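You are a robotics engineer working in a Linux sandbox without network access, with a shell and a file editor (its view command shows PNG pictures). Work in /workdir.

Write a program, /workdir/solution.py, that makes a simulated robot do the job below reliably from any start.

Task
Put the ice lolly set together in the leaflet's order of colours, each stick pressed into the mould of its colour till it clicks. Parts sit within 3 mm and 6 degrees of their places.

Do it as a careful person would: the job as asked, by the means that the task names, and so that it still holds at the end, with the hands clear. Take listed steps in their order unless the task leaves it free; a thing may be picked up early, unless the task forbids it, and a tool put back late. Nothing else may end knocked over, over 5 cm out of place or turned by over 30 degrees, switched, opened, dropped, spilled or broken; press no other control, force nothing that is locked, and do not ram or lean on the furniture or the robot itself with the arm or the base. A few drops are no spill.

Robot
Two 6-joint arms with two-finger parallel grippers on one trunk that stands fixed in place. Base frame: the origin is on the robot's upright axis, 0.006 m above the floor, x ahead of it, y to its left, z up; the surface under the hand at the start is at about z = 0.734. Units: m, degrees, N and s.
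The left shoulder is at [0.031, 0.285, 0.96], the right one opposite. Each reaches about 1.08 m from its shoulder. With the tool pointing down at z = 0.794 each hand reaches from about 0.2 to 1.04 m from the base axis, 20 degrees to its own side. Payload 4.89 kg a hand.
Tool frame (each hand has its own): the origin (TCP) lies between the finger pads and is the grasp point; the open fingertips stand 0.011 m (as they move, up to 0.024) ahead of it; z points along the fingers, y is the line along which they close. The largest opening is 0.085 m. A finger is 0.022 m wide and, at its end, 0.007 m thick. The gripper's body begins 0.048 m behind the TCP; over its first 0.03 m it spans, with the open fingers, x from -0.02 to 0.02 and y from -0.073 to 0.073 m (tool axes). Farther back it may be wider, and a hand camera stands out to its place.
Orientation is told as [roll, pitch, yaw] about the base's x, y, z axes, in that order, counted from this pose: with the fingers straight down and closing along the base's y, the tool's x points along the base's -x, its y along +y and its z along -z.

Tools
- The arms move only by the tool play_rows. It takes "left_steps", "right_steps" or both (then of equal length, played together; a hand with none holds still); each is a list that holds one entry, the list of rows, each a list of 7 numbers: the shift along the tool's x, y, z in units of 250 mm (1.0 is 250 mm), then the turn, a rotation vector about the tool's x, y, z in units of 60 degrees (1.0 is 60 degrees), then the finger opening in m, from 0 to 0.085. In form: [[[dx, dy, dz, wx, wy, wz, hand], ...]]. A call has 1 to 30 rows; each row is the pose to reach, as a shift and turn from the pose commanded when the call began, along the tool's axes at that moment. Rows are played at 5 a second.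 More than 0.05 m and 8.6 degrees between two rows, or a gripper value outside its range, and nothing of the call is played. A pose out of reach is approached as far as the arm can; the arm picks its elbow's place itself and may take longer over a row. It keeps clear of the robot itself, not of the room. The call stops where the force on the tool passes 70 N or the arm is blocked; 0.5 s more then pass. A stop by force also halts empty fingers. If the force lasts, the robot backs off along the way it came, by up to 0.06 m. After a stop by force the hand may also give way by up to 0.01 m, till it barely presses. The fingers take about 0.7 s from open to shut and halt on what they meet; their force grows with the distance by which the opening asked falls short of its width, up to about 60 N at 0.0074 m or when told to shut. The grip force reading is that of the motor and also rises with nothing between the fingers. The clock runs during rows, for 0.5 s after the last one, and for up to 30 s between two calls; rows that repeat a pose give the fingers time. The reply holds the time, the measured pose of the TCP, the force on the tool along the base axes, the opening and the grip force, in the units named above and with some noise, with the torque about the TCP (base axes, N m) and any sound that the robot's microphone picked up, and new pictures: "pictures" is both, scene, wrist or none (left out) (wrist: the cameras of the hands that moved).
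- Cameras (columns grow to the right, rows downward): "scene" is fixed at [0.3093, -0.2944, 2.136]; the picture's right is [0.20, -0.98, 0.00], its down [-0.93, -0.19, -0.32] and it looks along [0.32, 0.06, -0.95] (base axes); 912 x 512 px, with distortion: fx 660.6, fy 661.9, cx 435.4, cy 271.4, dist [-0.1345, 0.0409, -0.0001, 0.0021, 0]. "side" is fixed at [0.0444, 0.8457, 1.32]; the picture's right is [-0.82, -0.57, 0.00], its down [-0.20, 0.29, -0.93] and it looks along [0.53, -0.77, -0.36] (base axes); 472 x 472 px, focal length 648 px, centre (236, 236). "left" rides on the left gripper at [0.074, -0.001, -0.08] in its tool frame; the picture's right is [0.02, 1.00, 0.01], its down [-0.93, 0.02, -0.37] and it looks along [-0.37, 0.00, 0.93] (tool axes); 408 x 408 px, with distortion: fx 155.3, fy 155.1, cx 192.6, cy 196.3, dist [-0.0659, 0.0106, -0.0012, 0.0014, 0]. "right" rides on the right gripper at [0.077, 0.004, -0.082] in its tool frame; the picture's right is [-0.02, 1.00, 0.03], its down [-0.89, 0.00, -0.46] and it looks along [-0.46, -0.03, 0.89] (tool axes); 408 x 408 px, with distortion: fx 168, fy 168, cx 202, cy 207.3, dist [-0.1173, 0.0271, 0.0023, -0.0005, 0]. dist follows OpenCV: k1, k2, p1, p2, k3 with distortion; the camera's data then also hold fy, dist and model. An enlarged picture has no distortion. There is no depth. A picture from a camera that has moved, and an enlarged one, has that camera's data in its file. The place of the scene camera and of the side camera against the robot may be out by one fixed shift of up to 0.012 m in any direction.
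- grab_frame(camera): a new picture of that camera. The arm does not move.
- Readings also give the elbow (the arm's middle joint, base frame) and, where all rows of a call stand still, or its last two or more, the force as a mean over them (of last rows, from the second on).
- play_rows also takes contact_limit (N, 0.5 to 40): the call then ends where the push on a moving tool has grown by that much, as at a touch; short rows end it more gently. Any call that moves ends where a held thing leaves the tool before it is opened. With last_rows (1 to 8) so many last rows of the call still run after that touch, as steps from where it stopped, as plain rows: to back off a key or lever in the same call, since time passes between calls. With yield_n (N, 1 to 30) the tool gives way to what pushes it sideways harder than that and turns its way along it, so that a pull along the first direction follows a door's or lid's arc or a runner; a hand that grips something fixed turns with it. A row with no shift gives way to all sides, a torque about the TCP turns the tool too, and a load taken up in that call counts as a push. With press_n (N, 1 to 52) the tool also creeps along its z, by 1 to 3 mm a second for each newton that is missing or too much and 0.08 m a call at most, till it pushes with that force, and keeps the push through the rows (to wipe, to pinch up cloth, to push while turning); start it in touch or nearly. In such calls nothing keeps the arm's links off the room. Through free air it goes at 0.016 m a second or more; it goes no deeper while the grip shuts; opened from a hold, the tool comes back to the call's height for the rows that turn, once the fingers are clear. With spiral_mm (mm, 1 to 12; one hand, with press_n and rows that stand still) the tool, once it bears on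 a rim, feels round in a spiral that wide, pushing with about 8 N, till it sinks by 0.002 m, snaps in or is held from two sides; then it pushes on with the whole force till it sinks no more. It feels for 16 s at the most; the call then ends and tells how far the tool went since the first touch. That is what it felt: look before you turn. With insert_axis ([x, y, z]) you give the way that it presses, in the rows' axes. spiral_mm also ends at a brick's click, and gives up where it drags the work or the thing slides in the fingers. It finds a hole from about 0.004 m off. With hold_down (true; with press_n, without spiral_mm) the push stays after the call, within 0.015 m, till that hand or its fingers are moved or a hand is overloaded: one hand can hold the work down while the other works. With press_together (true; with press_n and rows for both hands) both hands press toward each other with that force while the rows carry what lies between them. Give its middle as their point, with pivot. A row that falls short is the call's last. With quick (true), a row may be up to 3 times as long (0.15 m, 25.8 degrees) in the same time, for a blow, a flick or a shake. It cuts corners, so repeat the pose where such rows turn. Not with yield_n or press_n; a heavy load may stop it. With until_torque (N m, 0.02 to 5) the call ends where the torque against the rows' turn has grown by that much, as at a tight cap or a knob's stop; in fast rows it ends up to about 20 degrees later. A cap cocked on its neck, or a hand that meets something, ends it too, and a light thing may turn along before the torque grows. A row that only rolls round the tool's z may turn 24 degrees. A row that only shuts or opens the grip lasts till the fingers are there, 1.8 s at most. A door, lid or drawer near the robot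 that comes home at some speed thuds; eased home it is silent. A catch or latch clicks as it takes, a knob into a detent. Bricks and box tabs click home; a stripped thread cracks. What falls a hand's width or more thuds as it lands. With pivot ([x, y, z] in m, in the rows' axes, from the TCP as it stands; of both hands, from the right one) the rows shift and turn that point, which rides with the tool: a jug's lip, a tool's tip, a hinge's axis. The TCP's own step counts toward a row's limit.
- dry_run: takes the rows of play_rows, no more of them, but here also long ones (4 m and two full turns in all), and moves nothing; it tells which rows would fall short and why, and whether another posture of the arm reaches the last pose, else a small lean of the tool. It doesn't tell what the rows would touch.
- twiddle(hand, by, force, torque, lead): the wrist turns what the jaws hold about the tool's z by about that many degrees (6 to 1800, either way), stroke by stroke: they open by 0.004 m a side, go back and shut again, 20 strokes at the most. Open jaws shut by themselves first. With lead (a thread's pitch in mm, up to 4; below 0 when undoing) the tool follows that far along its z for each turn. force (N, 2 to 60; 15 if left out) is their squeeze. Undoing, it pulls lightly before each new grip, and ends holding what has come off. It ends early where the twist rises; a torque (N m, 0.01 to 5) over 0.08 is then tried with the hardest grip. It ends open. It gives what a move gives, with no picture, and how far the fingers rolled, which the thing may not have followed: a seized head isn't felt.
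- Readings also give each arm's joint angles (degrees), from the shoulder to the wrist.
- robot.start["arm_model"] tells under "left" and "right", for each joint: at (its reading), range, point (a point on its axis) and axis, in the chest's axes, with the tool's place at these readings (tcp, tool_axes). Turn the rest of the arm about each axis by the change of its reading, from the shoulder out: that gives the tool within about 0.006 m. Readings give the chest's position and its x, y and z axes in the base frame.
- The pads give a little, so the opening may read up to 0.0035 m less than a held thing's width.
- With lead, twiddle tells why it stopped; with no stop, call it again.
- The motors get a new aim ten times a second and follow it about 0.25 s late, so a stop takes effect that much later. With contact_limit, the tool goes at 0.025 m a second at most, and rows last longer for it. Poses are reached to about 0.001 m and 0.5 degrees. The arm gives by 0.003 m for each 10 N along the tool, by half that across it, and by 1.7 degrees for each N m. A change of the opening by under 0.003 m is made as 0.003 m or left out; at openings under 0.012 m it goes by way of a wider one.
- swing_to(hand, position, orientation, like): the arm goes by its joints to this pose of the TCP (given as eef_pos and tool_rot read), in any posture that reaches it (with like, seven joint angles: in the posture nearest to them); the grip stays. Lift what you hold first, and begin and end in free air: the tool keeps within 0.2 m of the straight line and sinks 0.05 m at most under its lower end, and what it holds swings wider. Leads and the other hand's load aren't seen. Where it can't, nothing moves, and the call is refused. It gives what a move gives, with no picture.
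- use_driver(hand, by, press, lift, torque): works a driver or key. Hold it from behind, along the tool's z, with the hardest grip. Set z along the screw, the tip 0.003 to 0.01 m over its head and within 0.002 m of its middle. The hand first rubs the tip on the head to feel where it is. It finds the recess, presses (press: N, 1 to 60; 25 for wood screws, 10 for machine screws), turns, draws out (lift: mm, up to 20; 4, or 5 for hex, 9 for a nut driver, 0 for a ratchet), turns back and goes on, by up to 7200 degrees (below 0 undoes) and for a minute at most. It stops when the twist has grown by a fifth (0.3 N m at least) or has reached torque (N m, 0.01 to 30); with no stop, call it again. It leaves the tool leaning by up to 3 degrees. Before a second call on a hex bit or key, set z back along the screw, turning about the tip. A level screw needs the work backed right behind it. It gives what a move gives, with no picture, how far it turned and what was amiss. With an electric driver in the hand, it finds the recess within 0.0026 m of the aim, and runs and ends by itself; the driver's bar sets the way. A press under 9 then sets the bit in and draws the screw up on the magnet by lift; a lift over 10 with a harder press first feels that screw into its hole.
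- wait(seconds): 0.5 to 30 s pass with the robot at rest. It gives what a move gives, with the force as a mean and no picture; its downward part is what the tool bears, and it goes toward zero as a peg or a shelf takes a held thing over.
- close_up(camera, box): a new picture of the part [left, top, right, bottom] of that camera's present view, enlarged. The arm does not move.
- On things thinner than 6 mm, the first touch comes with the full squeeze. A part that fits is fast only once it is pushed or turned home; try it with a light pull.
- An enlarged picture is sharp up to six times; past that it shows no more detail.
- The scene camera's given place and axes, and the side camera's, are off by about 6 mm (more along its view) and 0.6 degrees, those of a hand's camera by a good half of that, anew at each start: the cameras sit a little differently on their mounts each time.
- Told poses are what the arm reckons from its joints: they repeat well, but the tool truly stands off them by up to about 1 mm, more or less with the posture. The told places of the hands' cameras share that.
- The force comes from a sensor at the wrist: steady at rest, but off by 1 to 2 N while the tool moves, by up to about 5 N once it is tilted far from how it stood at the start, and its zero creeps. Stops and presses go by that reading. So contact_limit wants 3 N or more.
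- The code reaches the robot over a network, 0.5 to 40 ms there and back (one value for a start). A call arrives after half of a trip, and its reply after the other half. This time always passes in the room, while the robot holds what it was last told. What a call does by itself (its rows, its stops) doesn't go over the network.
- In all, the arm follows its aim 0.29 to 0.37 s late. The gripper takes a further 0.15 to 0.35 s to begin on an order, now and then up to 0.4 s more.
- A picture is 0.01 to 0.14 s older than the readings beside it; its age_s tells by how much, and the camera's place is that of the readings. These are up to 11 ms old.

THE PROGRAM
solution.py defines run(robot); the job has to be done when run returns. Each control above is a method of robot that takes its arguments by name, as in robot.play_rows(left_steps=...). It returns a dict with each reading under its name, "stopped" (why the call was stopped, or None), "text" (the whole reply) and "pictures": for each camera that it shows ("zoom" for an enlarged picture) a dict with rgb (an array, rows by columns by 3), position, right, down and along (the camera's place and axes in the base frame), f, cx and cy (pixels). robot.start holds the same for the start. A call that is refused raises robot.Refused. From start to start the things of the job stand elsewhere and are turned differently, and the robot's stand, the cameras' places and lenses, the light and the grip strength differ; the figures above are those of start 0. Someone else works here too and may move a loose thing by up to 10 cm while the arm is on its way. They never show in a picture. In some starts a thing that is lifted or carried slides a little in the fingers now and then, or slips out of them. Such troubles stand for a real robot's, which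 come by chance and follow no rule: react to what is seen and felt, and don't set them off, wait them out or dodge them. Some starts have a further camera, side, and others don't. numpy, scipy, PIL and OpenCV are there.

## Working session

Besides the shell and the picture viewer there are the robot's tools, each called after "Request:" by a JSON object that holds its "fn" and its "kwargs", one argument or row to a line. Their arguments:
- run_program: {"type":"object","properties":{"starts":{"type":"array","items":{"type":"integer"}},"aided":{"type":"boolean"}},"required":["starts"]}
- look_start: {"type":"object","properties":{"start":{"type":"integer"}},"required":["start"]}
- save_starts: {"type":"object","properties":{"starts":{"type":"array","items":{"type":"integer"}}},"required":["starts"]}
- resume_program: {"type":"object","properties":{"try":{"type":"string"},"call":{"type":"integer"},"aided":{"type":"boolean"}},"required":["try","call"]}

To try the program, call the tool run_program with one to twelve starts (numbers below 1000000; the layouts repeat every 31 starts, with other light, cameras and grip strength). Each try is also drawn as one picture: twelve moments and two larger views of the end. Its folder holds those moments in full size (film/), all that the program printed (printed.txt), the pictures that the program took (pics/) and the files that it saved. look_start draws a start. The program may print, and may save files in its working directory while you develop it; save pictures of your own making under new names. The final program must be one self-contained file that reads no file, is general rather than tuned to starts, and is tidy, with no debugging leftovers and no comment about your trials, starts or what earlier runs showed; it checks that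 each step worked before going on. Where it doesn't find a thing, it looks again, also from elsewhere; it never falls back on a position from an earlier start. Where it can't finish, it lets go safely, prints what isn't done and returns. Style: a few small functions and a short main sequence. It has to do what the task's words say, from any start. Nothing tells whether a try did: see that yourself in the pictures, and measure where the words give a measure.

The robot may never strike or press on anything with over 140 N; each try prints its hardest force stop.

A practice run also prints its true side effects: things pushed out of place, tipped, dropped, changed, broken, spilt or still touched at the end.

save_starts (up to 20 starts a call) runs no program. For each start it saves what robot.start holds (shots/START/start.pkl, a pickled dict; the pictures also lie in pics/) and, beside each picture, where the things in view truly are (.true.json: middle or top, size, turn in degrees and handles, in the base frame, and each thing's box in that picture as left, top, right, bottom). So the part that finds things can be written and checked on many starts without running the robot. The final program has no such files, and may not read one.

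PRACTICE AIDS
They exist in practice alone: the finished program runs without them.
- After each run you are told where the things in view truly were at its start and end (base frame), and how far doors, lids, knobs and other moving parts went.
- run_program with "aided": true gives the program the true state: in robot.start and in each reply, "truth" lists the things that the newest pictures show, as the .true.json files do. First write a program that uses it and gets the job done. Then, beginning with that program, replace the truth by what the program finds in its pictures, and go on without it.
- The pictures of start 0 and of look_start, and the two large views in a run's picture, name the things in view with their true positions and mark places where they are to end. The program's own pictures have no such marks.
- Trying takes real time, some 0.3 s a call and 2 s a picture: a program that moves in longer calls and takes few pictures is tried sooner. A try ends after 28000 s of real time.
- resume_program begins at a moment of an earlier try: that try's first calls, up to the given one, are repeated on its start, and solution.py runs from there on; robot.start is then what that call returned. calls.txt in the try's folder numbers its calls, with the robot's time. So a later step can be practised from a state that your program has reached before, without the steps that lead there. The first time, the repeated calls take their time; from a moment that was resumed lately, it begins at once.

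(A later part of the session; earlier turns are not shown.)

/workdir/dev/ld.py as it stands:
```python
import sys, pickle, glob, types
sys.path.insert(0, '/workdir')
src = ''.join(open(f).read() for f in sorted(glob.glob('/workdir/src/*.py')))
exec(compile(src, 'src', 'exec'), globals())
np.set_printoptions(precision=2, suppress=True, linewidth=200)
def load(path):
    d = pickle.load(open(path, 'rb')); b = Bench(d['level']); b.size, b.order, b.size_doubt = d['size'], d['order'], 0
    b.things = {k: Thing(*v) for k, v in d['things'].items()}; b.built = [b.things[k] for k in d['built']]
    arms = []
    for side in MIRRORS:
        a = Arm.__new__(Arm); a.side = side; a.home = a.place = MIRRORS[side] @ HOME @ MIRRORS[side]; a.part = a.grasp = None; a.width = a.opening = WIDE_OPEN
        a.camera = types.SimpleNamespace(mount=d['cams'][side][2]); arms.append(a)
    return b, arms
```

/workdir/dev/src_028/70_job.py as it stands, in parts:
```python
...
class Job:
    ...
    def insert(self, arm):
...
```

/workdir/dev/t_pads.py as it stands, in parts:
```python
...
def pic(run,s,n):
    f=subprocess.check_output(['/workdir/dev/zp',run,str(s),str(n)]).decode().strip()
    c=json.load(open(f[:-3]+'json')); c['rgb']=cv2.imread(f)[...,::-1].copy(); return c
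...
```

Request:
{"fn": "run_program", "kwargs": {
  "starts": [78,79,80,81,82,83,84,85,86,87,88,90],
  "aided": true
}}

```text
start 78: the program ran to its end; ended at 616 s after 340 calls; force stops 0; side effects: none; picture: runs/029_start78/film.png
truly, at the start (base frame, m): lolly stand middle [0.721, -0.021, 0.78], turned -24.0 degrees; lolly rack middle [0.861, 0.337, 0.76], turned -168.0 degrees; lolly mould middle [1.095, 0.27, 0.778], turned -94.0 degrees; lolly mould middle [0.858, 0.258, 0.784], turned 94.0 degrees; lolly mould middle [0.729, 0.198, 0.784], turned -175.0 degrees; lolly mould middle [0.986, 0.077, 0.778], turned -100.0 degrees; lolly mould middle [0.677, 0.202, 0.778], turned 160.0 degrees; lolly mould middle [0.782, 0.179, 0.784], turned 94.0 degrees; lolly stick middle [0.72, -0.205, 0.755], turned 96.0 degrees; lolly stick middle [0.877, -0.258, 0.788], turned -95.0 degrees; lolly stick middle [0.797, -0.382, 0.755], turned -35.0 degrees; lolly stick middle [0.871, -0.331, 0.788], turned -92.0 degrees; lolly stick middle [0.71, -0.3, 0.755], turned 109.0 degrees; lolly stick middle [0.972, -0.154, 0.751], turned 129.0 degrees; stick board middle [0.869, -0.294, 0.759], turned -94.0 degrees
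truly, at the end (base frame, m): lolly stand middle [0.722, -0.021, 0.78], turned -24.0 degrees; lolly rack middle [0.722, -0.022, 0.813], turned 156.0 degrees; lolly mould middle [0.635, 0.018, 0.796], turned -24.0 degrees; lolly mould middle [0.669, 0.002, 0.796], turned -24.0 degrees; lolly mould middle [0.705, -0.014, 0.796], turned 156.0 degrees; lolly mould middle [0.74, -0.03, 0.796], turned -24.0 degrees; lolly mould middle [0.775, -0.046, 0.796], turned 156.0 degrees; lolly mould middle [0.81, -0.061, 0.796], turned 155.0 degrees; lolly stick middle [0.635, 0.018, 0.833], turned 156.0 degrees; lolly stick middle [0.669, 0.002, 0.832], turned -25.0 degrees; lolly stick middle [0.705, -0.014, 0.832], turned -24.0 degrees; lolly stick middle [0.74, -0.03, 0.833], turned -24.0 degrees; lolly stick middle [0.775, -0.046, 0.832], turned -23.0 degrees; lolly stick middle [0.809, -0.062, 0.832], turned -24.0 degrees
The set is put together.

start 79: the program ran to its end; ended at 650 s after 356 calls; force stops 0; side effects: none; picture: runs/029_start79/film.png
truly, at the start (base frame, m): lolly stand middle [0.764, 0.159, 0.793], turned -98.0 degrees; lolly rack middle [0.803, 0.537, 0.773], turned 6.0 degrees; lolly mould middle [0.817, 0.447, 0.797], turned -84.0 degrees; lolly mould middle [0.872, 0.286, 0.791], turned 89.0 degrees; lolly mould middle [0.6, 0.316, 0.762], turned -19.0 degrees; lolly mould middle [0.951, 0.232, 0.791], turned 53.0 degrees; lolly mould middle [0.648, 0.214, 0.791], turned 59.0 degrees; lolly mould middle [0.746, 0.369, 0.797], turned -84.0 degrees; lolly stick middle [0.876, 0.183, 0.765], turned 76.0 degrees; lolly stick middle [0.873, -0.162, 0.801], turned 90.0 degrees; lolly stick middle [0.904, 0.036,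 0.765], turned 144.0 degrees; lolly stick middle [0.73, -0.165, 0.771], turned 70.0 degrees; lolly stick middle [0.754, -0.033, 0.765], turned 76.0 degrees; lolly stick middle [0.872, -0.091, 0.801], turned 90.0 degrees; mould board middle [0.811, 0.452, 0.773], turned -84.0 degrees; red flannel middle [0.776, 0.671, 0.765], its own corners [[0.771, 0.67, 0.753], [0.862, 0.765, 0.755], [0.887, 0.587, 0.753], [0.635, 0.603, 0.753]], 50% lying open
truly, at the end (base frame, m): lolly stand middle [0.763, 0.161, 0.793], turned -98.0 degrees; lolly rack middle [0.763, 0.161, 0.825], turned 82.0 degrees; lolly mould middle [0.777, 0.252, 0.809], turned -98.0 degrees; lolly mould middle [0.771, 0.216, 0.809], turned 82.0 degrees; lolly mould middle [0.766, 0.178, 0.809], turned -98.0 degrees; lolly mould middle [0.761, 0.142, 0.809], turned -98.0 degrees; lolly mould middle [0.755, 0.105, 0.809], turned 82.0 degrees; lolly mould middle [0.751, 0.069, 0.809], turned -98.0 degrees; lolly stick middle [0.777, 0.252, 0.844], turned -98.0 degrees; lolly stick middle [0.771, 0.216, 0.844], turned 82.0 degrees; lolly stick middle [0.767, 0.178, 0.844], turned 82.0 degrees; lolly stick middle [0.762, 0.142, 0.844], turned -98.0 degrees; lolly stick middle [0.756, 0.105, 0.844], turned -98.0 degrees; lolly stick middle [0.751, 0.068, 0.844], turned 82.0 degrees
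The set is put together.

start 80: the program ran to its end; ended at 568 s after 316 calls; force stops 0; side effects: none; picture: runs/029_start80/film.png
truly, at the start (base frame, m): lolly stand middle [0.702, 0.098, 0.776], turned -36.0 degrees; lolly rack middle [0.813, 0.487, 0.757], turned 1.0 degrees; lolly mould middle [0.911, 0.249, 0.774], turned 175.0 degrees; lolly mould middle [0.908, 0.075, 0.774], turned -25.0 degrees; lolly mould middle [0.748, 0.41, 0.779], turned 89.0 degrees; lolly mould middle [0.822, 0.409, 0.779], turned 86.0 degrees; lolly mould middle [1.002, 0.383, 0.774], turned 146.0 degrees; lolly mould middle [0.67, 0.372, 0.774], turned 20.0 degrees; lolly stick middle [0.733, -0.051, 0.749], turned -15.0 degrees; lolly stick middle [0.645, -0.084, 0.749], turned 106.0 degrees; lolly stick middle [0.937, -0.026, 0.749], turned -50.0 degrees; lolly stick middle [0.839, -0.178, 0.783], turned -92.0 degrees; lolly stick middle [0.836, -0.111, 0.783], turned 93.0 degrees; lolly stick middle [0.843, -0.254, 0.749], turned -168.0 degrees; mould board middle [0.818, 0.413, 0.756], turned -91.0 degrees; stick board middle [0.833, -0.144, 0.756], turned -87.0 degrees
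truly, at the end (base frame, m): lolly stand middle [0.702, 0.099, 0.776], turned -36.0 degrees; lolly rack middle [0.702, 0.099, 0.806], turned -36.0 degrees; lolly mould middle [0.631, 0.151, 0.791], turned 145.0 degrees; lolly mould middle [0.659, 0.13, 0.791], turned -36.0 degrees; lolly mould middle [0.688, 0.109, 0.791], turned 144.0 degrees; lolly mould middle [0.717, 0.089, 0.791], turned 144.0 degrees; lolly mould middle [0.746, 0.068, 0.791], turned 144.0 degrees; lolly mould middle [0.774, 0.047, 0.791], turned -36.0 degrees; lolly stick middle [0.631, 0.151, 0.824], turned 145.0 degrees; lolly stick middle [0.66, 0.13, 0.824], turned -36.0 degrees; lolly stick middle [0.688, 0.109, 0.824], turned 144.0 degrees; lolly stick middle [0.717, 0.089, 0.824], turned -36.0 degrees; lolly stick middle [0.746, 0.068, 0.824], turned 144.0 degrees; lolly stick middle [0.774, 0.048, 0.824], turned -36.0 degrees
The set is put together.

start 81: the program ran to its end; ended at 934 s after 494 calls; force stops 0; side effects: none; picture: runs/029_start81/film.png
truly, at the start (base frame, m): lolly stand middle [0.79, 0.162, 0.789], turned -84.0 degrees; lolly rack middle [0.828, 0.541, 0.768], turned -174.0 degrees; lolly mould middle [0.61, 0.48, 0.756], turned -23.0 degrees; lolly mould middle [0.945, 0.254, 0.787], turned 161.0 degrees; lolly mould middle [0.708, 0.337, 0.793], turned -18.0 degrees; lolly mould middle [0.76, 0.436, 0.793], turned 97.0 degrees; lolly mould middle [0.982, 0.469, 0.793], turned 12.0 degrees; lolly mould middle [0.844, 0.445, 0.793], turned 96.0 degrees; lolly stick middle [0.817, -0.199, 0.763], turned -48.0 degrees; lolly stick middle [0.837, 0.046, 0.784], turned -8.0 degrees; lolly stick middle [0.914, -0.193, 0.763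], turned -36.0 degrees; lolly stick middle [0.747, -0.123, 0.766], turned -140.0 degrees; lolly stick middle [0.903, -0.137, 0.797], turned -84.0 degrees; lolly stick middle [0.895, -0.062, 0.797], turned -84.0 degrees; mould board middle [0.838, 0.45, 0.767], turned -84.0 degrees; stick board middle [0.894, -0.1, 0.767], turned -84.0 degrees
truly, at the end (base frame, m): lolly stand middle [0.79, 0.162, 0.789], turned -84.0 degrees; lolly rack middle [0.79, 0.163, 0.823], turned -84.0 degrees; lolly mould middle [0.779, 0.262, 0.806], turned 97.0 degrees; lolly mould middle [0.783, 0.223, 0.806], turned -84.0 degrees; lolly mould middle [0.788, 0.183, 0.806], turned -84.0 degrees; lolly mould middle [0.793, 0.143, 0.806], turned 96.0 degrees; lolly mould middle [0.797, 0.104, 0.806], turned -84.0 degrees; lolly mould middle [0.801, 0.064, 0.806], turned 96.0 degrees; lolly stick middle [0.78, 0.262, 0.843], turned -83.0 degrees; lolly stick middle [0.837, 0.046, 0.784], turned -8.0 degrees; lolly stick middle [0.789, 0.183, 0.843], turned -84.0 degrees; lolly stick middle [0.793, 0.143, 0.843], turned -84.0 degrees; lolly stick middle [0.798, 0.104, 0.843], turned -84.0 degrees; lolly stick middle [0.802, 0.064, 0.844], turned -84.0 degrees
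Not done: yellow stick.

start 82: the program ran to its end; ended at 675 s after 361 calls; force stops 0; side effects: none; picture: runs/029_start82/film.png
truly, at the start (base frame, m): lolly stand middle [0.773, 0.117, 0.784], turned -88.0 degrees; lolly rack middle [0.857, 0.485, 0.763], turned -173.0 degrees; lolly mould middle [1.056, 0.383, 0.751], turned -177.0 degrees; lolly mould middle [0.665, 0.185, 0.782], turned -14.0 degrees; lolly mould middle [0.611, 0.378, 0.751], turned 149.0 degrees; lolly mould middle [0.702, 0.399, 0.789], turned 11.0 degrees; lolly mould middle [0.905, 0.201, 0.782], turned 66.0 degrees; lolly mould middle [0.851, 0.394, 0.789], turned -89.0 degrees; lolly stick middle [0.768, -0.063, 0.759], turned 53.0 degrees; lolly stick middle [0.708, -0.138, 0.761], turned 58.0 degrees; lolly stick middle [0.86, 0.014, 0.754], turned 107.0 degrees; lolly stick middle [0.865, -0.113, 0.792], turned -88.0 degrees; lolly stick middle [0.867, -0.189, 0.792], turned -84.0 degrees; lolly stick middle [0.953, 0.067, 0.754], turned 107.0 degrees; yellow t-shirt middle [0.833, -0.391, 0.772], its own corners (two of the hem, then the upper outer ends) [[0.753, -0.401, 0.74], [0.826, -0.382, 0.74], [0.882, -0.49, 0.739], [0.775, -0.323, 0.739]], the middle of its top edge [0.926, -0.412, 0.74], 20% lying open; stick board middle [0.861, -0.151, 0.762], turned -88.0 degrees
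truly, at the end (base frame, m): lolly stand middle [0.773, 0.117, 0.784], turned -88.0 degrees; lolly rack middle [0.774, 0.117, 0.818], turned -88.0 degrees; lolly mould middle [0.771, 0.217, 0.801], turned -88.0 degrees; lolly mould middle [0.772, 0.177, 0.801], turned -88.0 degrees; lolly mould middle [0.773, 0.137, 0.801], turned 92.0 degrees; lolly mould middle [0.775, 0.098, 0.801], turned 92.0 degrees; lolly mould middle [0.776, 0.057, 0.801], turned 92.0 degrees; lolly mould middle [0.777, 0.018, 0.801], turned -89.0 degrees; lolly stick middle [0.772, 0.217, 0.839], turned -88.0 degrees; lolly stick middle [0.773, 0.177, 0.839], turned -89.0 degrees; lolly stick middle [0.774, 0.137, 0.839], turned -88.0 degrees; lolly stick middle [0.775, 0.098, 0.839], turned -88.0 degrees; lolly stick middle [0.777, 0.057, 0.839], turned -88.0 degrees; lolly stick middle [0.777, 0.018, 0.839], turned 92.0 degrees
The set is put together.

start 83: the program ran to its end; ended at 569 s after 317 calls; force stops 0; side effects: none; picture: runs/029_start83/film.png
truly, at the start (base frame, m): lolly stand middle [0.704, 0.036, 0.787], turned 118.0 degrees; lolly rack middle [0.841, 0.422, 0.766], turned 179.0 degrees; lolly mould middle [0.884, 0.06, 0.785], turned -105.0 degrees; lolly mould middle [0.889, 0.002, 0.785], turned -75.0 degrees; lolly mould middle [0.687, 0.3, 0.791], turned -117.0 degrees; lolly mould middle [0.752, 0.25, 0.791], turned 88.0 degrees; lolly mould middle [0.923, 0.157, 0.754], turned -143.0 degrees; lolly mould middle [0.838, 0.323, 0.791], turned 88.0 degrees; lolly stick middle [0.673, -0.235, 0.761], turned -153.0 degrees; lolly stick middle [0.836, -0.188, 0.795], turned -91.0 degrees; lolly stick middle [0.88, -0.11, 0.757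], turned 122.0 degrees; lolly stick middle [0.714, -0.309, 0.76], turned -88.0 degrees; lolly stick middle [0.752, -0.186, 0.795], turned -91.0 degrees; lolly stick middle [0.834, -0.264, 0.795], turned -91.0 degrees; yellow t-shirt middle [0.79, -0.465, 0.774], its own corners (two of the hem, then the upper outer ends) [[0.709, -0.47, 0.743], [0.783, -0.455, 0.742], [0.833, -0.565, 0.742], [0.735, -0.393, 0.742]], the middle of its top edge [0.881, -0.49, 0.743], 20% lying open; mould board middle [0.833, 0.329, 0.765], turned -92.0 degrees
truly, at the end (base frame, m): lolly stand middle [0.704, 0.036, 0.787], turned 118.0 degrees; lolly rack middle [0.704, 0.036, 0.821], turned 118.0 degrees; lolly mould middle [0.751, -0.053, 0.804], turned -63.0 degrees; lolly mould middle [0.732, -0.018, 0.804], turned -62.0 degrees; lolly mould middle [0.713, 0.017, 0.804], turned -62.0 degrees; lolly mould middle [0.695, 0.053, 0.804], turned 118.0 degrees; lolly mould middle [0.676, 0.089, 0.804], turned -62.0 degrees; lolly mould middle [0.658, 0.124, 0.804], turned 118.0 degrees; lolly stick middle [0.752, -0.052, 0.841], turned 117.0 degrees; lolly stick middle [0.733, -0.017, 0.841], turned -62.0 degrees; lolly stick middle [0.714, 0.017, 0.841], turned -63.0 degrees; lolly stick middle [0.696, 0.053, 0.841], turned -63.0 degrees; lolly stick middle [0.677, 0.089, 0.841], turned -62.0 degrees; lolly stick middle [0.658, 0.124, 0.842], turned -62.0 degrees
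The set is put together.

start 84: the program ran to its end; ended at 599 s after 348 calls; force stops 0; side effects: none; picture: runs/029_start84/film.png
truly, at the start (base frame, m): lolly stand middle [0.666, 0.301, 0.792], turned 35.0 degrees; lolly rack middle [0.749, 0.7, 0.773], turned 178.0 degrees; lolly mould middle [0.671, 0.551, 0.796], turned 92.0 degrees; lolly mould middle [0.838, 0.398, 0.79], turned -140.0 degrees; lolly mould middle [0.747, 0.554, 0.796], turned -91.0 degrees; lolly mould middle [0.745, 0.622, 0.796], turned -88.0 degrees; lolly mould middle [1.031, 0.605, 0.79], turned 32.0 degrees; lolly mould middle [0.611, 0.556, 0.796], turned -22.0 degrees; lolly stick middle [0.949, 0.054, 0.764], turned -91.0 degrees; lolly stick middle [0.572, 0.037, 0.763], turned 73.0 degrees; lolly stick middle [0.845, -0.023, 0.764], turned -18.0 degrees; lolly stick middle [0.594, 0.119, 0.764], turned 40.0 degrees; lolly stick middle [0.744, 0.026, 0.799], turned 105.0 degrees; lolly stick middle [0.727, 0.091, 0.799], turned -82.0 degrees; yellow t-shirt middle [0.717, -0.169, 0.783], its own corners (two of the hem, then the upper outer ends) [[0.636, -0.176, 0.751], [0.71, -0.16, 0.751], [0.762, -0.269, 0.751], [0.661, -0.099, 0.751]], the middle of its top edge [0.808, -0.193, 0.751], 20% lying open; stick board middle [0.731, 0.057, 0.772], turned -75.0 degrees
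truly, at the end (base frame, m): lolly stand middle [0.666, 0.301, 0.792], turned 35.0 degrees; lolly rack middle [0.667, 0.301, 0.822], turned -145.0 degrees; lolly mould middle [0.593, 0.25, 0.807], turned 35.0 degrees; lolly mould middle [0.622, 0.27, 0.807], turned -145.0 degrees; lolly mould middle [0.652, 0.291, 0.807], turned -145.0 degrees; lolly mould middle [0.682, 0.312, 0.807], turned -145.0 degrees; lolly mould middle [0.712, 0.333, 0.807], turned -145.0 degrees; lolly mould middle [0.741, 0.353, 0.807], turned 35.0 degrees; lolly stick middle [0.593, 0.25, 0.841], turned 36.0 degrees; lolly stick middle [0.622, 0.27, 0.841], turned -146.0 degrees; lolly stick middle [0.652, 0.29, 0.841], turned -144.0 degrees; lolly stick middle [0.682, 0.311, 0.842], turned -145.0 degrees; lolly stick middle [0.712, 0.332, 0.841], turned 35.0 degrees; lolly stick middle [0.741, 0.353, 0.841], turned -145.0 degrees
The set is put together.

start 85: the program ran to its end; ended at 613 s after 320 calls; force stops 0; side effects: none; picture: runs/029_start85/film.png
truly, at the start (base frame, m): lolly stand middle [0.771, 0.03, 0.783], turned -24.0 degrees; lolly rack middle [0.903, 0.391, 0.763], turned 176.0 degrees; lolly mould middle [0.71, 0.265, 0.781], turned 177.0 degrees; lolly mould middle [0.81, 0.157, 0.781], turned 150.0 degrees; lolly mould middle [0.799, 0.327, 0.787], turned 80.0 degrees; lolly mould middle [0.917, 0.138, 0.781], turned 102.0 degrees; lolly mould middle [1.089, 0.285, 0.781], turned 9.0 degrees; lolly mould middle [0.878, 0.313, 0.787], turned 80.0 degrees; lolly stick middle [0.832, -0.129, 0.753], turned -40.0 degrees; lolly stick middle [0.679, -0.195, 0.761], turned 99.0 degrees; lolly stick middle [0.977, -0.272, 0.759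], turned 22.0 degrees; lolly stick middle [0.748, -0.203, 0.79], turned 96.0 degrees; lolly stick middle [0.836, -0.268, 0.79], turned 96.0 degrees; lolly stick middle [0.828, -0.195, 0.79], turned 96.0 degrees; stick board middle [0.827, -0.232, 0.762], turned -84.0 degrees; mould board middle [0.874, 0.319, 0.762], turned -100.0 degrees
truly, at the end (base frame, m): lolly stand middle [0.77, 0.03, 0.783], turned -24.0 degrees; lolly rack middle [0.77, 0.031, 0.815], turned 156.0 degrees; lolly mould middle [0.683, 0.07, 0.799], turned 156.0 degrees; lolly mould middle [0.718, 0.054, 0.799], turned 156.0 degrees; lolly mould middle [0.752, 0.039, 0.799], turned -24.0 degrees; lolly mould middle [0.788, 0.023, 0.799], turned 156.0 degrees; lolly mould middle [0.823, 0.008, 0.799], turned -24.0 degrees; lolly mould middle [0.857, -0.008, 0.799], turned -25.0 degrees; lolly stick middle [0.683, 0.07, 0.834], turned 157.0 degrees; lolly stick middle [0.718, 0.054, 0.834], turned -23.0 degrees; lolly stick middle [0.752, 0.039, 0.835], turned 156.0 degrees; lolly stick middle [0.788, 0.024, 0.834], turned 156.0 degrees; lolly stick middle [0.822, 0.008, 0.834], turned 156.0 degrees; lolly stick middle [0.857, -0.007, 0.834], turned 156.0 degrees
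The set is put together.

start 86: the program ran to its end; ended at 680 s after 481 calls; force stops 0; side effects: none; picture: runs/029_start86/film.png
truly, at the start (base frame, m): lolly stand middle [0.78, -0.055, 0.787], turned 38.0 degrees; lolly rack middle [0.826, 0.324, 0.766], turned -178.0 degrees; lolly mould middle [0.919, 0.231, 0.791], turned 92.0 degrees; lolly mould middle [0.695, 0.214, 0.791], turned -168.0 degrees; lolly mould middle [0.754, 0.148, 0.791], turned -86.0 degrees; lolly mould middle [1.057, 0.219, 0.785], turned 139.0 degrees; lolly mould middle [0.838, 0.152, 0.791], turned 92.0 degrees; lolly mould middle [0.835, 0.228, 0.791], turned -88.0 degrees; lolly stick middle [0.726, -0.259, 0.763], turned 95.0 degrees; lolly stick middle [0.854, -0.359, 0.795], turned -102.0 degrees; lolly stick middle [0.714, -0.376, 0.763], turned 76.0 degrees; lolly stick middle [0.873, -0.123, 0.757], turned 103.0 degrees; lolly stick middle [0.868, -0.284, 0.795], turned -101.0 degrees; lolly stick middle [0.922, -0.206, 0.757], turned 175.0 degrees; mould board middle [0.83, 0.233, 0.765], turned -88.0 degrees; stick board middle [0.856, -0.32, 0.765], turned -101.0 degrees
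truly, at the end (base frame, m): lolly stand middle [0.78, -0.055, 0.787], turned 38.0 degrees; lolly rack middle [0.78, -0.055, 0.82], turned -142.0 degrees; lolly mould middle [0.702, -0.115, 0.804], turned 38.0 degrees; lolly mould middle [0.733, -0.091, 0.804], turned -143.0 degrees; lolly mould middle [0.765, -0.067, 0.804], turned -142.0 degrees; lolly mould middle [1.09, 0.279, 0.753], turned 43.0 degrees; lolly mould middle [0.827, -0.018, 0.804], turned 38.0 degrees; lolly mould middle [0.859, 0.007, 0.804], turned 38.0 degrees; lolly stick middle [0.702, -0.116, 0.841], turned 37.0 degrees; lolly stick middle [0.733, -0.091, 0.841], turned -143.0 degrees; lolly stick middle [0.765, -0.067, 0.841], turned -142.0 degrees; lolly stick middle [0.873, -0.123, 0.757], turned 103.0 degrees; lolly stick middle [0.827, -0.018, 0.841], turned -142.0 degrees; lolly stick middle [0.859, 0.007, 0.841], turned -142.0 degrees
Not done: yellow mould, yellow stick.

start 87: the program ran to its end; ended at 182 s after 301 calls; force stops 0; side effects: none; picture: runs/029_start87/film.png
truly, at the start (base frame, m): lolly stand middle [0.742, -0.086, 0.784], turned -95.0 degrees; lolly rack middle [0.844, 0.252, 0.764], turned 178.0 degrees; lolly mould middle [0.844, -0.099, 0.782], turned 84.0 degrees; lolly mould middle [0.839, -0.19, 0.782], turned -92.0 degrees; lolly mould middle [0.762, 0.19, 0.788], turned 84.0 degrees; lolly mould middle [0.615, 0.12, 0.752], turned -139.0 degrees; lolly mould middle [0.84, 0.182, 0.788], turned 84.0 degrees; lolly mould middle [0.901, -0.041, 0.782], turned -155.0 degrees; lolly stick middle [0.644, -0.351, 0.76], turned -148.0 degrees; lolly stick middle [0.726, -0.255, 0.754], turned -29.0 degrees; lolly stick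 middle [0.711, -0.454, 0.759], turned -5.0 degrees; lolly stick middle [0.809, -0.476, 0.756], turned -168.0 degrees; lolly stick middle [0.792, -0.319, 0.791], turned 86.0 degrees; lolly stick middle [0.794, -0.39, 0.791], turned 91.0 degrees; stick board middle [0.788, -0.355, 0.763], turned -89.0 degrees; yellow t-shirt middle [0.738, -0.597, 0.774], its own corners (two of the hem, then the upper outer ends) [[0.657, -0.598, 0.742], [0.731, -0.588, 0.742], [0.775, -0.7, 0.742], [0.688, -0.523, 0.742]], the middle of its top edge [0.827, -0.629, 0.742], 20% lying open
truly, at the end (base frame, m): lolly stand middle [0.742, -0.086, 0.784], turned -95.0 degrees; lolly rack middle [0.5, 0.349, 0.744], turned -90.0 degrees; lolly mould middle [0.844, -0.099, 0.782], turned 84.0 degrees; lolly mould middle [0.839, -0.19, 0.782], turned -92.0 degrees; lolly mould middle [0.762, 0.19, 0.788], turned 84.0 degrees; lolly mould middle [0.615, 0.12, 0.752], turned -139.0 degrees; lolly mould middle [0.84, 0.182, 0.788], turned 84.0 degrees; lolly mould middle [0.901, -0.041, 0.782], turned -155.0 degrees; lolly stick middle [0.644, -0.351, 0.76], turned -148.0 degrees; lolly stick middle [0.726, -0.255, 0.754], turned -29.0 degrees; lolly stick middle [0.711, -0.454, 0.759], turned -5.0 degrees; lolly stick middle [0.809, -0.476, 0.756], turned -168.0 degrees; lolly stick middle [0.792, -0.319, 0.791], turned 86.0 degrees; lolly stick middle [0.794, -0.39, 0.791], turned 91.0 degrees
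Not done: rack, green mould, yellow mould, blue mould, purple mould, orange mould, red mould, green stick, yellow stick, blue stick, purple stick, orange stick, red stick.

start 88: the program ran to its end; ended at 580 s after 333 calls; force stops 0; side effects: none; picture: runs/029_start88/film.png
truly, at the start (base frame, m): lolly stand middle [0.731, 0.105, 0.777], turned -153.0 degrees; lolly rack middle [0.87, 0.407, 0.757], turned 176.0 degrees; lolly mould middle [0.958, 0.108, 0.775], turned 71.0 degrees; lolly mould middle [0.88, -0.097, 0.775], turned 169.0 degrees; lolly mould middle [0.702, 0.335, 0.775], turned -114.0 degrees; lolly mould middle [0.786, 0.269, 0.781], turned 89.0 degrees; lolly mould middle [0.942, 0.184, 0.775], turned 111.0 degrees; lolly mould middle [0.864, 0.337, 0.781], turned 89.0 degrees; lolly stick middle [0.776, -0.129, 0.749], turned -29.0 degrees; lolly stick middle [0.784, -0.028, 0.749], turned 87.0 degrees; lolly stick middle [0.961, -0.361, 0.749], turned 169.0 degrees; lolly stick middle [0.945, -0.04, 0.749], turned 87.0 degrees; lolly stick middle [0.828, -0.203, 0.784], turned 81.0 degrees; lolly stick middle [0.818, -0.272, 0.784], turned 86.0 degrees; yellow t-shirt middle [0.787, -0.458, 0.768], its own corners (two of the hem, then the upper outer ends) [[0.706, -0.463, 0.736], [0.78, -0.449, 0.736], [0.829, -0.559, 0.735], [0.734, -0.386, 0.735]], the middle of its top edge [0.878, -0.485, 0.736], 20% lying open; stick board middle [0.818, -0.237, 0.757], turned -99.0 degrees
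truly, at the end (base frame, m): lolly stand middle [0.731, 0.105, 0.777], turned -153.0 degrees; lolly rack middle [0.73, 0.105, 0.807], turned -153.0 degrees; lolly mould middle [0.811, 0.147, 0.792], turned 27.0 degrees; lolly mould middle [0.779, 0.13, 0.792], turned -152.0 degrees; lolly mould middle [0.746, 0.113, 0.792], turned -153.0 degrees; lolly mould middle [0.714, 0.096, 0.792], turned 27.0 degrees; lolly mould middle [0.681, 0.08, 0.792], turned 27.0 degrees; lolly mould middle [0.649, 0.063, 0.792], turned 27.0 degrees; lolly stick middle [0.811, 0.147, 0.826], turned -153.0 degrees; lolly stick middle [0.779, 0.13, 0.826], turned 28.0 degrees; lolly stick middle [0.746, 0.113, 0.826], turned 27.0 degrees; lolly stick middle [0.714, 0.096, 0.826], turned -154.0 degrees; lolly stick middle [0.681, 0.079, 0.826], turned 27.0 degrees; lolly stick middle [0.649, 0.063, 0.826], turned 27.0 degrees
The set is put together.

start 90: the program ran to its end; ended at 587 s after 341 calls; force stops 0; side effects: none; picture: runs/029_start90/film.png
truly, at the start (base frame, m): lolly stand middle [0.762, -0.01, 0.787], turned -85.0 degrees; lolly rack middle [0.806, 0.367, 0.766], turned -175.0 degrees; lolly mould middle [0.945, 0.101, 0.785], turned -31.0 degrees; lolly mould middle [0.87, 0.009, 0.785], turned 140.0 degrees; lolly mould middle [0.668, 0.29, 0.791], turned 134.0 degrees; lolly mould middle [0.82, 0.272, 0.791], turned 95.0 degrees; lolly mould middle [1.022, 0.277, 0.764], turned 103.0 degrees; lolly mould middle [0.678, 0.194, 0.791], turned -19.0 degrees; lolly stick middle [0.876, -0.308, 0.795], turned -84.0 degrees; lolly stick middle [0.722, -0.234, 0.763], turned -81.0 degrees; lolly stick middle [0.932, -0.387, 0.757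], turned -78.0 degrees; lolly stick middle [0.869, -0.233, 0.795], turned -85.0 degrees; lolly stick middle [0.747, -0.279, 0.795], turned 33.0 degrees; lolly stick middle [1.055, -0.301, 0.757], turned -104.0 degrees; mould board middle [0.814, 0.276, 0.765], turned -84.0 degrees; stick board middle [0.867, -0.272, 0.765], turned -85.0 degrees
truly, at the end (base frame, m): lolly stand middle [0.762, -0.01, 0.787], turned -85.0 degrees; lolly rack middle [0.762, -0.011, 0.82], turned -85.0 degrees; lolly mould middle [0.753, 0.088, 0.803], turned 95.0 degrees; lolly mould middle [0.757, 0.048, 0.803], turned -85.0 degrees; lolly mould middle [0.761, 0.008, 0.803], turned 95.0 degrees; lolly mould middle [0.764, -0.031, 0.803], turned 96.0 degrees; lolly mould middle [0.768, -0.07, 0.803], turned -84.0 degrees; lolly mould middle [0.772, -0.111, 0.803], turned -84.0 degrees; lolly stick middle [0.754, 0.088, 0.841], turned -85.0 degrees; lolly stick middle [0.758, 0.048, 0.841], turned -85.0 degrees; lolly stick middle [0.761, 0.008, 0.841], turned -85.0 degrees; lolly stick middle [0.765, -0.031, 0.841], turned -84.0 degrees; lolly stick middle [0.769, -0.07, 0.841], turned 96.0 degrees; lolly stick middle [0.772, -0.111, 0.841], turned 95.0 degrees
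The set is put together.
```

```bash
cd /workdir; dev/rep 029; dev/lg 029 87 40 175 160 | head -90
```

```text
== 029_start78
== 029_start79
  Trouble: the purple mould slipped out of the fingers. #78
== 029_start80
== 029_start81
  Trouble: no hand can get at the yellow stick. #207
  Trouble: the yellow stick is not where it was. #253 #269 #284 #299 #314 #425 #436 #447 #458 #469 #480
== 029_start82
== 029_start83
== 029_start84
== 029_start85
== 029_start86
  Trouble: the yellow mould slipped out of the fingers. #117
  Trouble: no hand can get at the yellow mould. #138 #158 #178 #198 #218 #400 #413 #426 #439 #453 #466
== 029_start87
  Trouble: the rack does not go in. #80
  Trouble: the right camera can't be brought to look there. #103 #121 #139 #157 #175
  Trouble: no hand can get at the rack. #193
  Trouble: the right camera can't be brought to look there. #211 #229 #247 #265 #283
== 029_start88
  Trouble: the rack slipped out of the fingers. #56
== 029_start90
  Trouble: the fingers shut to 0.0 mm, not on the purple stick. #288
align 64 [0.07 0.14 0.62] [0.45 0.75 0.75] [1.3 1.3 1.4 1.4 1.5 1.5 1.5 1.7] [0.8 0.8 0.9 0.9 1.2]
029_start79 f1 | f1 | f5 4:1* | f2 | f22 25:1* | f1
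029_start82 f26 25:5 25:-7* | f30 25:11 25:-7* | f32 25:12 25:-6* | f10 4:10 25:-1* | f5 4:4 25:-10* | f7 4:3 25:-9*
[42 #49] found [('purple mould', 0.8, 0.3), ('blue mould', 0.85, 0.0), ('green mould', 0.8, 0.2), ('red mould', 0.79, 0.0), ('yellow mould', 0.83, 0.0), ('orang
[42 #49] found [('green stick', 0.91, 0.1), ('blue stick', 0.78, 0.1), ('purple stick', 0.78, 0.1), ('orange stick', 0.87, 0.0), ('red stick', 0.88, 0.3), ('yel
[42 #49] surveyed, missing [] level 0.7410 size 0.9810
[42 #49] plan rack left top w17 skew 0 lean 0 cost 1.0 slant 0 room [0.2 3. ] 0.6s
[64 #51] follow left rack True 0.81 moved [0.7 0.8 -0.6] err [-0.4 0.1 0.6] tilt 0/0 d7
[64 #51] plan rack left top w17 skew 0 lean 0 cost 1.0 slant 0 room [0.2 3. ] 0.4s
[71 #55] gripped 16.4/16.7
[77 #58] held 0.75 slid [0.4 -0. 0.4 -0. -0.1 0.2] err [0.3 0.3 -0.4] tilt 0/0 d8
[77 #59] stand False 0.36 moved [0. 0. 0.] d9
[81 #62] stand True 0.86 moved [-0.1 -3. -0. ] d10
[85 #64] held 0.73 slid [0.1 0. 0.4 -0.2 0.1 -0. ] err [-0.5 0.3 0.1] tilt 0/0 d11
[85 #65] stand False 0.35 moved [0. 0. 0.] d12
[91 #68] stand True 0.86 moved [0. -2.9 -0. ] d13
[95 #70] held 0.73 slid [0.1 0.1 -0.2 0.1 -0.1 -0. ] err [-0.7 0.2 -0.1] tilt 0/0 d14
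[95 #71] stand False 0.37 moved [0. 0. 0.] d15
[101 #74] stand True 0.86 moved [0. -2.9 -0. ] d16
[106 #76] held 0.71 slid [0.1 -0.1 -0.3 0.2 0. 0. ] err [0.1 0.8 0. ] tilt 0/0 d17
[106 #77] stand False 0.39 moved [0. 0. 0.] d18
[112 #80] stand True 0.86 moved [0. -2.9 -0. ] d19
[112 #80] !! Trouble: the rack does not go in.
[117 #82] . left {cl 4} [500.2 349.4 764.7] F [0.3 -0.3 1.6] g 0.0164 r12 force on the tool chan 
[117 #82] feel True [415.7 276.3 -66.7]
[119 #84] set down
[122 #88] stand True 0.86 moved [0.1 0. 0. ] d20
[122 #103] fixture rack True 0.87 d21
[122 #103] surveyed, missing [] level 0.7410 size 0.9810
[122 #103] !! Trouble: the right camera can't be brought to look there.
[122 #106] stand True 0.85 moved [-0. 0. 0.] d22
[122 #121] fixture rack True 0.89 d23
[122 #121] surveyed, missing [] level 0.7410 size 0.9810
[122 #121] !! Trouble: the right camera can't be brought to look there.
[122 #124] stand True 0.86 moved [-0. 0. 0.] d24
[122 #139] fixture rack True 0.89 d25
[122 #139] surveyed, missing [] level 0.7410 size 0.9810
[122 #139] !! Trouble: the right camera can't be brought to look there.
[122 #142] stand True 0.86 moved [-0. 0. 0.] d26
[122 #157] fixture rack True 0.89 d27
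[122 #157] surveyed, missing [] level 0.7410 size 0.9810
[122 #157] !! Trouble: the right camera can't be brought to look there.
[122 #160] stand True 0.86 moved [-0. -0. 0.] d28
[122 #175] fixture rack True 0.88 d29
[122 #175] surveyed, missing [] level 0.7410 size 0.9810
[122 #175] !! Trouble: the right camera can't be brought to look there.
```

```bash
cd /workdir && grep "] cal" runs/029_start87/log.txt; dev/sh 029 87 4 0.9 6 9 10 12; cp v/a.jpg v/b.jpg; dev/lg 029 81 205 300 170 | head -50; dev/lg 029 86 104 140 170
```

```text
[38 #28] cal [('s', 'rack', 0.93), ('s', 'mould b', 0.8), ('s', 'leaflet', 0.73), ('s', 'stand', 0.92), ('s', 'stick b', 0.76), ('l', 'mould b', 0.57), ('l', 'rack', 0.94), ('l', 'stand', 0.77), ('l', 'stand', 0.65), ('l', 'pads', 0.79), ('r', 'stick b', 0.7), ('r', 'stand', 0.72), ('r', 'stand', 0.85), ('r', 'pads', 0.89)]
[372 #207] follow right yellow stick True 0.64 moved [-2.3 6.4 11.4] err [0.6 5.3 0.7] tilt 133/112 d49
[372 #207] !! Trouble: no hand can get at the yellow stick.
[387 #211] stand True 0.71 moved [-0.3 0.3 0.7] d50
[387 #249] found [('yellow stick', 0.64, 0.0)]
[387 #249] surveyed, missing [] level 0.7424 size 1.0486
[440 #251] follow left yellow stick False 0.84 moved [0. 0. 0.] err [2.2 -38.7 2.6] tilt 2/0 d51
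[440 #251] plan yellow stick left top w12 skew 0 lean 0 cost 0.0 slant 2 room [0. 6.] 0.3s
[449 #253] follow left yellow stick False 0.83 moved [0. 0. 0.] err [2.2 -38.7 2.6] tilt 2/0 d52
[449 #253] !! Trouble: the yellow stick is not where it was.
[461 #257] stand True 0.71 moved [-0.1 0. 0.5] d53
[464 #265] surveyed, missing [] level 0.7424 size 1.0486
[468 #267] follow left yellow stick False 0.84 moved [0. 0. 0.] err [2.3 -38.8 2. ] tilt 2/0 d54
[468 #267] plan yellow stick left top w12 skew 0 lean 20 cost 0.0 slant 18 room [0. 6.] 0.5s
[477 #269] follow left yellow stick False 0.74 moved [0. 0. 0.] err [2.3 -38.8 2. ] tilt 2/0 d55
[477 #269] !! Trouble: the yellow stick is not where it was.
[488 #273] stand True 0.71 moved [-0. 0.1 0.3] d56
[488 #280] surveyed, missing [] level 0.7424 size 1.0486
[494 #282] follow left yellow stick False 0.85 moved [0. 0. 0.] err [2.4 -38.8 1.5] tilt 2/0 d57
[494 #282] plan yellow stick left top w22 skew 0 lean 0 cost 1.0 slant 2 room [0. 6.] 0.7s
[504 #284] follow left yellow stick False 0.8 moved [0. 0. 0.] err [2.4 -38.8 1.5] tilt 2/0 d58
[504 #284] !! Trouble: the yellow stick is not where it was.
[515 #288] stand True 0.71 moved [-0. 0. 0.2] d59
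[515 #295] surveyed, missing [] level 0.7424 size 1.0486
[521 #297] follow left yellow stick False 0.86 moved [0. 0. 0.] err [2.4 -38.8 1.1] tilt 2/0 d60
[521 #297] plan yellow stick left top w12 skew 0 lean 20 cost 0.0 slant 22 room [0. 6.] 0.7s
[530 #299] follow left yellow stick False 0.78 moved [0. 0. 0.] err [2.4 -38.8 1.1] tilt 2/0 d61
[530 #299] !! Trouble: the yellow stick is not where it was.
[148 #104] held 0.82 slid [-0.1 0. 0.1 0. -0.1 -0. ] err [0.1 0. -0.1] tilt 0/0 d23
[148 #105] stand True 0.83 moved [0.3 -0. -0. ] d24
[154 #107] . left {cl 5} [764.6 -66.4 851. ] F [0.9 0.7 0.5] g 0.0493 r20 force on the tool chan 
[154 #107] feel True [0. -0. 0.6]
[154 #107] press False [0. -0. 0.6]
[157 #110] stand True 0.79 moved [-0.1 0.1 -0.3] d25
[157 #110] SEATED blue mould 0.8 [-0. -0.2 0.1] err [-0.3 0.6 -0.7] tilt 0/0 d26
[157 #110] plan yellow mould left top w49 skew 0 lean 30 cost 0.4 slant 30 room [0. 6.] 0.1s
[161 #112] follow left yellow mould True 0.88 moved [1.2 0.2 -2.1] err [0.4 -0.1 0.8] tilt 1/0 d27
[161 #112] plan yellow mould left top w49 skew 0 lean 30 cost 0.4 slant 31 room [0. 6.] 0.1s
[168 #116] gripped 49.3/49.3
[170 #117] . left {} [1049.8 225.5 884.1] F [1.6 1.2 -1.1] g 0.0407 r5 held thing left the too 
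[170 #117] !! Trouble: the yellow mould slipped out of the fingers.
[176 #122] stand True 0.69 moved [-0.5 -0.2 0.3] d28
[180 #135] found [('yellow mould', 0.9, 0.1)]
[180 #135] surveyed, missing [] level 0.7403 size 1.0493
[186 #138] follow left yellow mould True 0.92 moved [0.5 0. -0.9] err [0.4 -0.2 0.1] tilt 86/86 d29
[186 #138] !! Trouble: no hand can get at the yellow mould.
```

View /workdir/v/b.jpg

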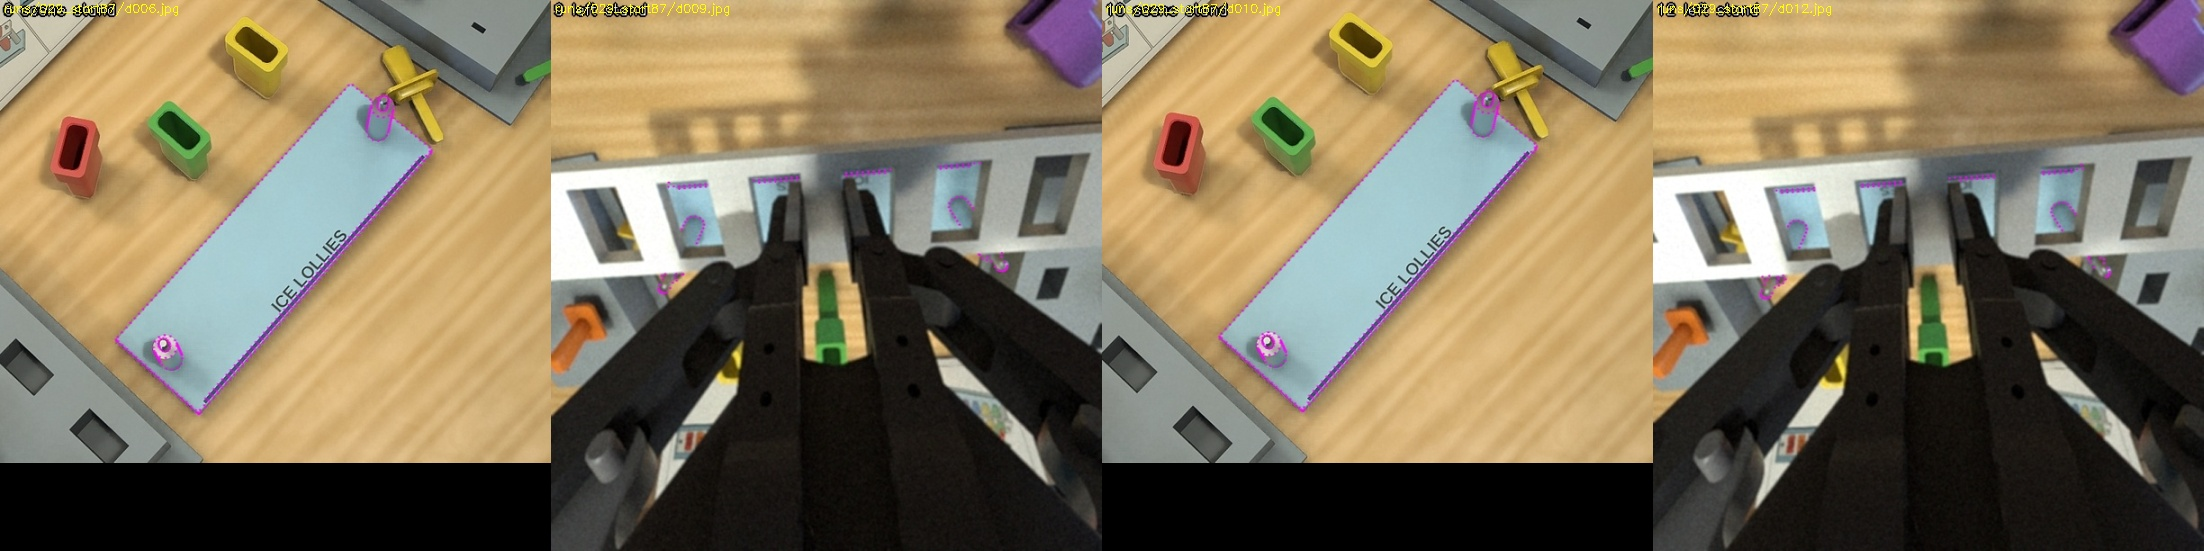

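```bash
cd /workdir && python - <<'E'
import sys; sys.path.insert(0,'dev')
from t_pads import *
rs=lambda i:cv2.resize(i,(int(i.shape[1]*500/i.shape[0]),500))
a=np.hstack([rs(pic('029',87,94)['rgb'][...,::-1]),rs(cv2.imread('runs/029_start87/d021.jpg')),rs(cv2.imread('runs/029_start86/d029.jpg'))])
b=np.hstack([rs(cv2.imread(f'runs/029_start81/d{n:03d}.jpg')) for n in (6,49,50,51)])
w=max(a.shape[1],b.shape[1]); pad=lambda i:np.pad(i,((0,0),(0,w-i.shape[1]),(0,0)))
cv2.imwrite('v/a.jpg',np.vstack([pad(a),pad(b)]))
E
sed -n 86,104p runs/029_start87/calls.txt | tr '\n' ';'; grep -n "yellow stick" runs/029_start81/log.txt | head -4 | cut -c1-260
```

```text
86 121.8 s close_up;87 122.0 s close_up;88 122.2 s close_up;89 122.3 s close_up;90 122.5 s close_up;91 122.8 s close_up;92 122.9 s close_up;93 123.0 s close_up;94 123.2 s close_up;95 123.3 s close_up;96 123.4 s close_up;97 123.7 s close_up;98 124.1 s close_up;99 124.5 s close_up;100 124.7 s close_up;101 124.8 s close_up;102 125.2 s close_up;103 125.4 s close_up;104 127.4 s close_up;9:[47 #52] found [('green stick', 0.88, 0.0), ('blue stick', 0.84, 0.0), ('purple stick', 0.86, 0.1), ('orange stick', 0.85, 0.2), ('red stick', 0.86, 0.0), ('yellow stick', 0.85, 0.1)]
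109:[363 #204] plan yellow stick right low w4 skew 0 lean 150 cost 0.6 slant 38 room [0.3 3. ] 0.3s
110:[372 #207] follow right yellow stick True 0.64 moved [-2.3  6.4 11.4] err [0.6 5.3 0.7] tilt 133/112 d49
111:[372 #207] !! Trouble: no hand can get at the yellow stick.
```

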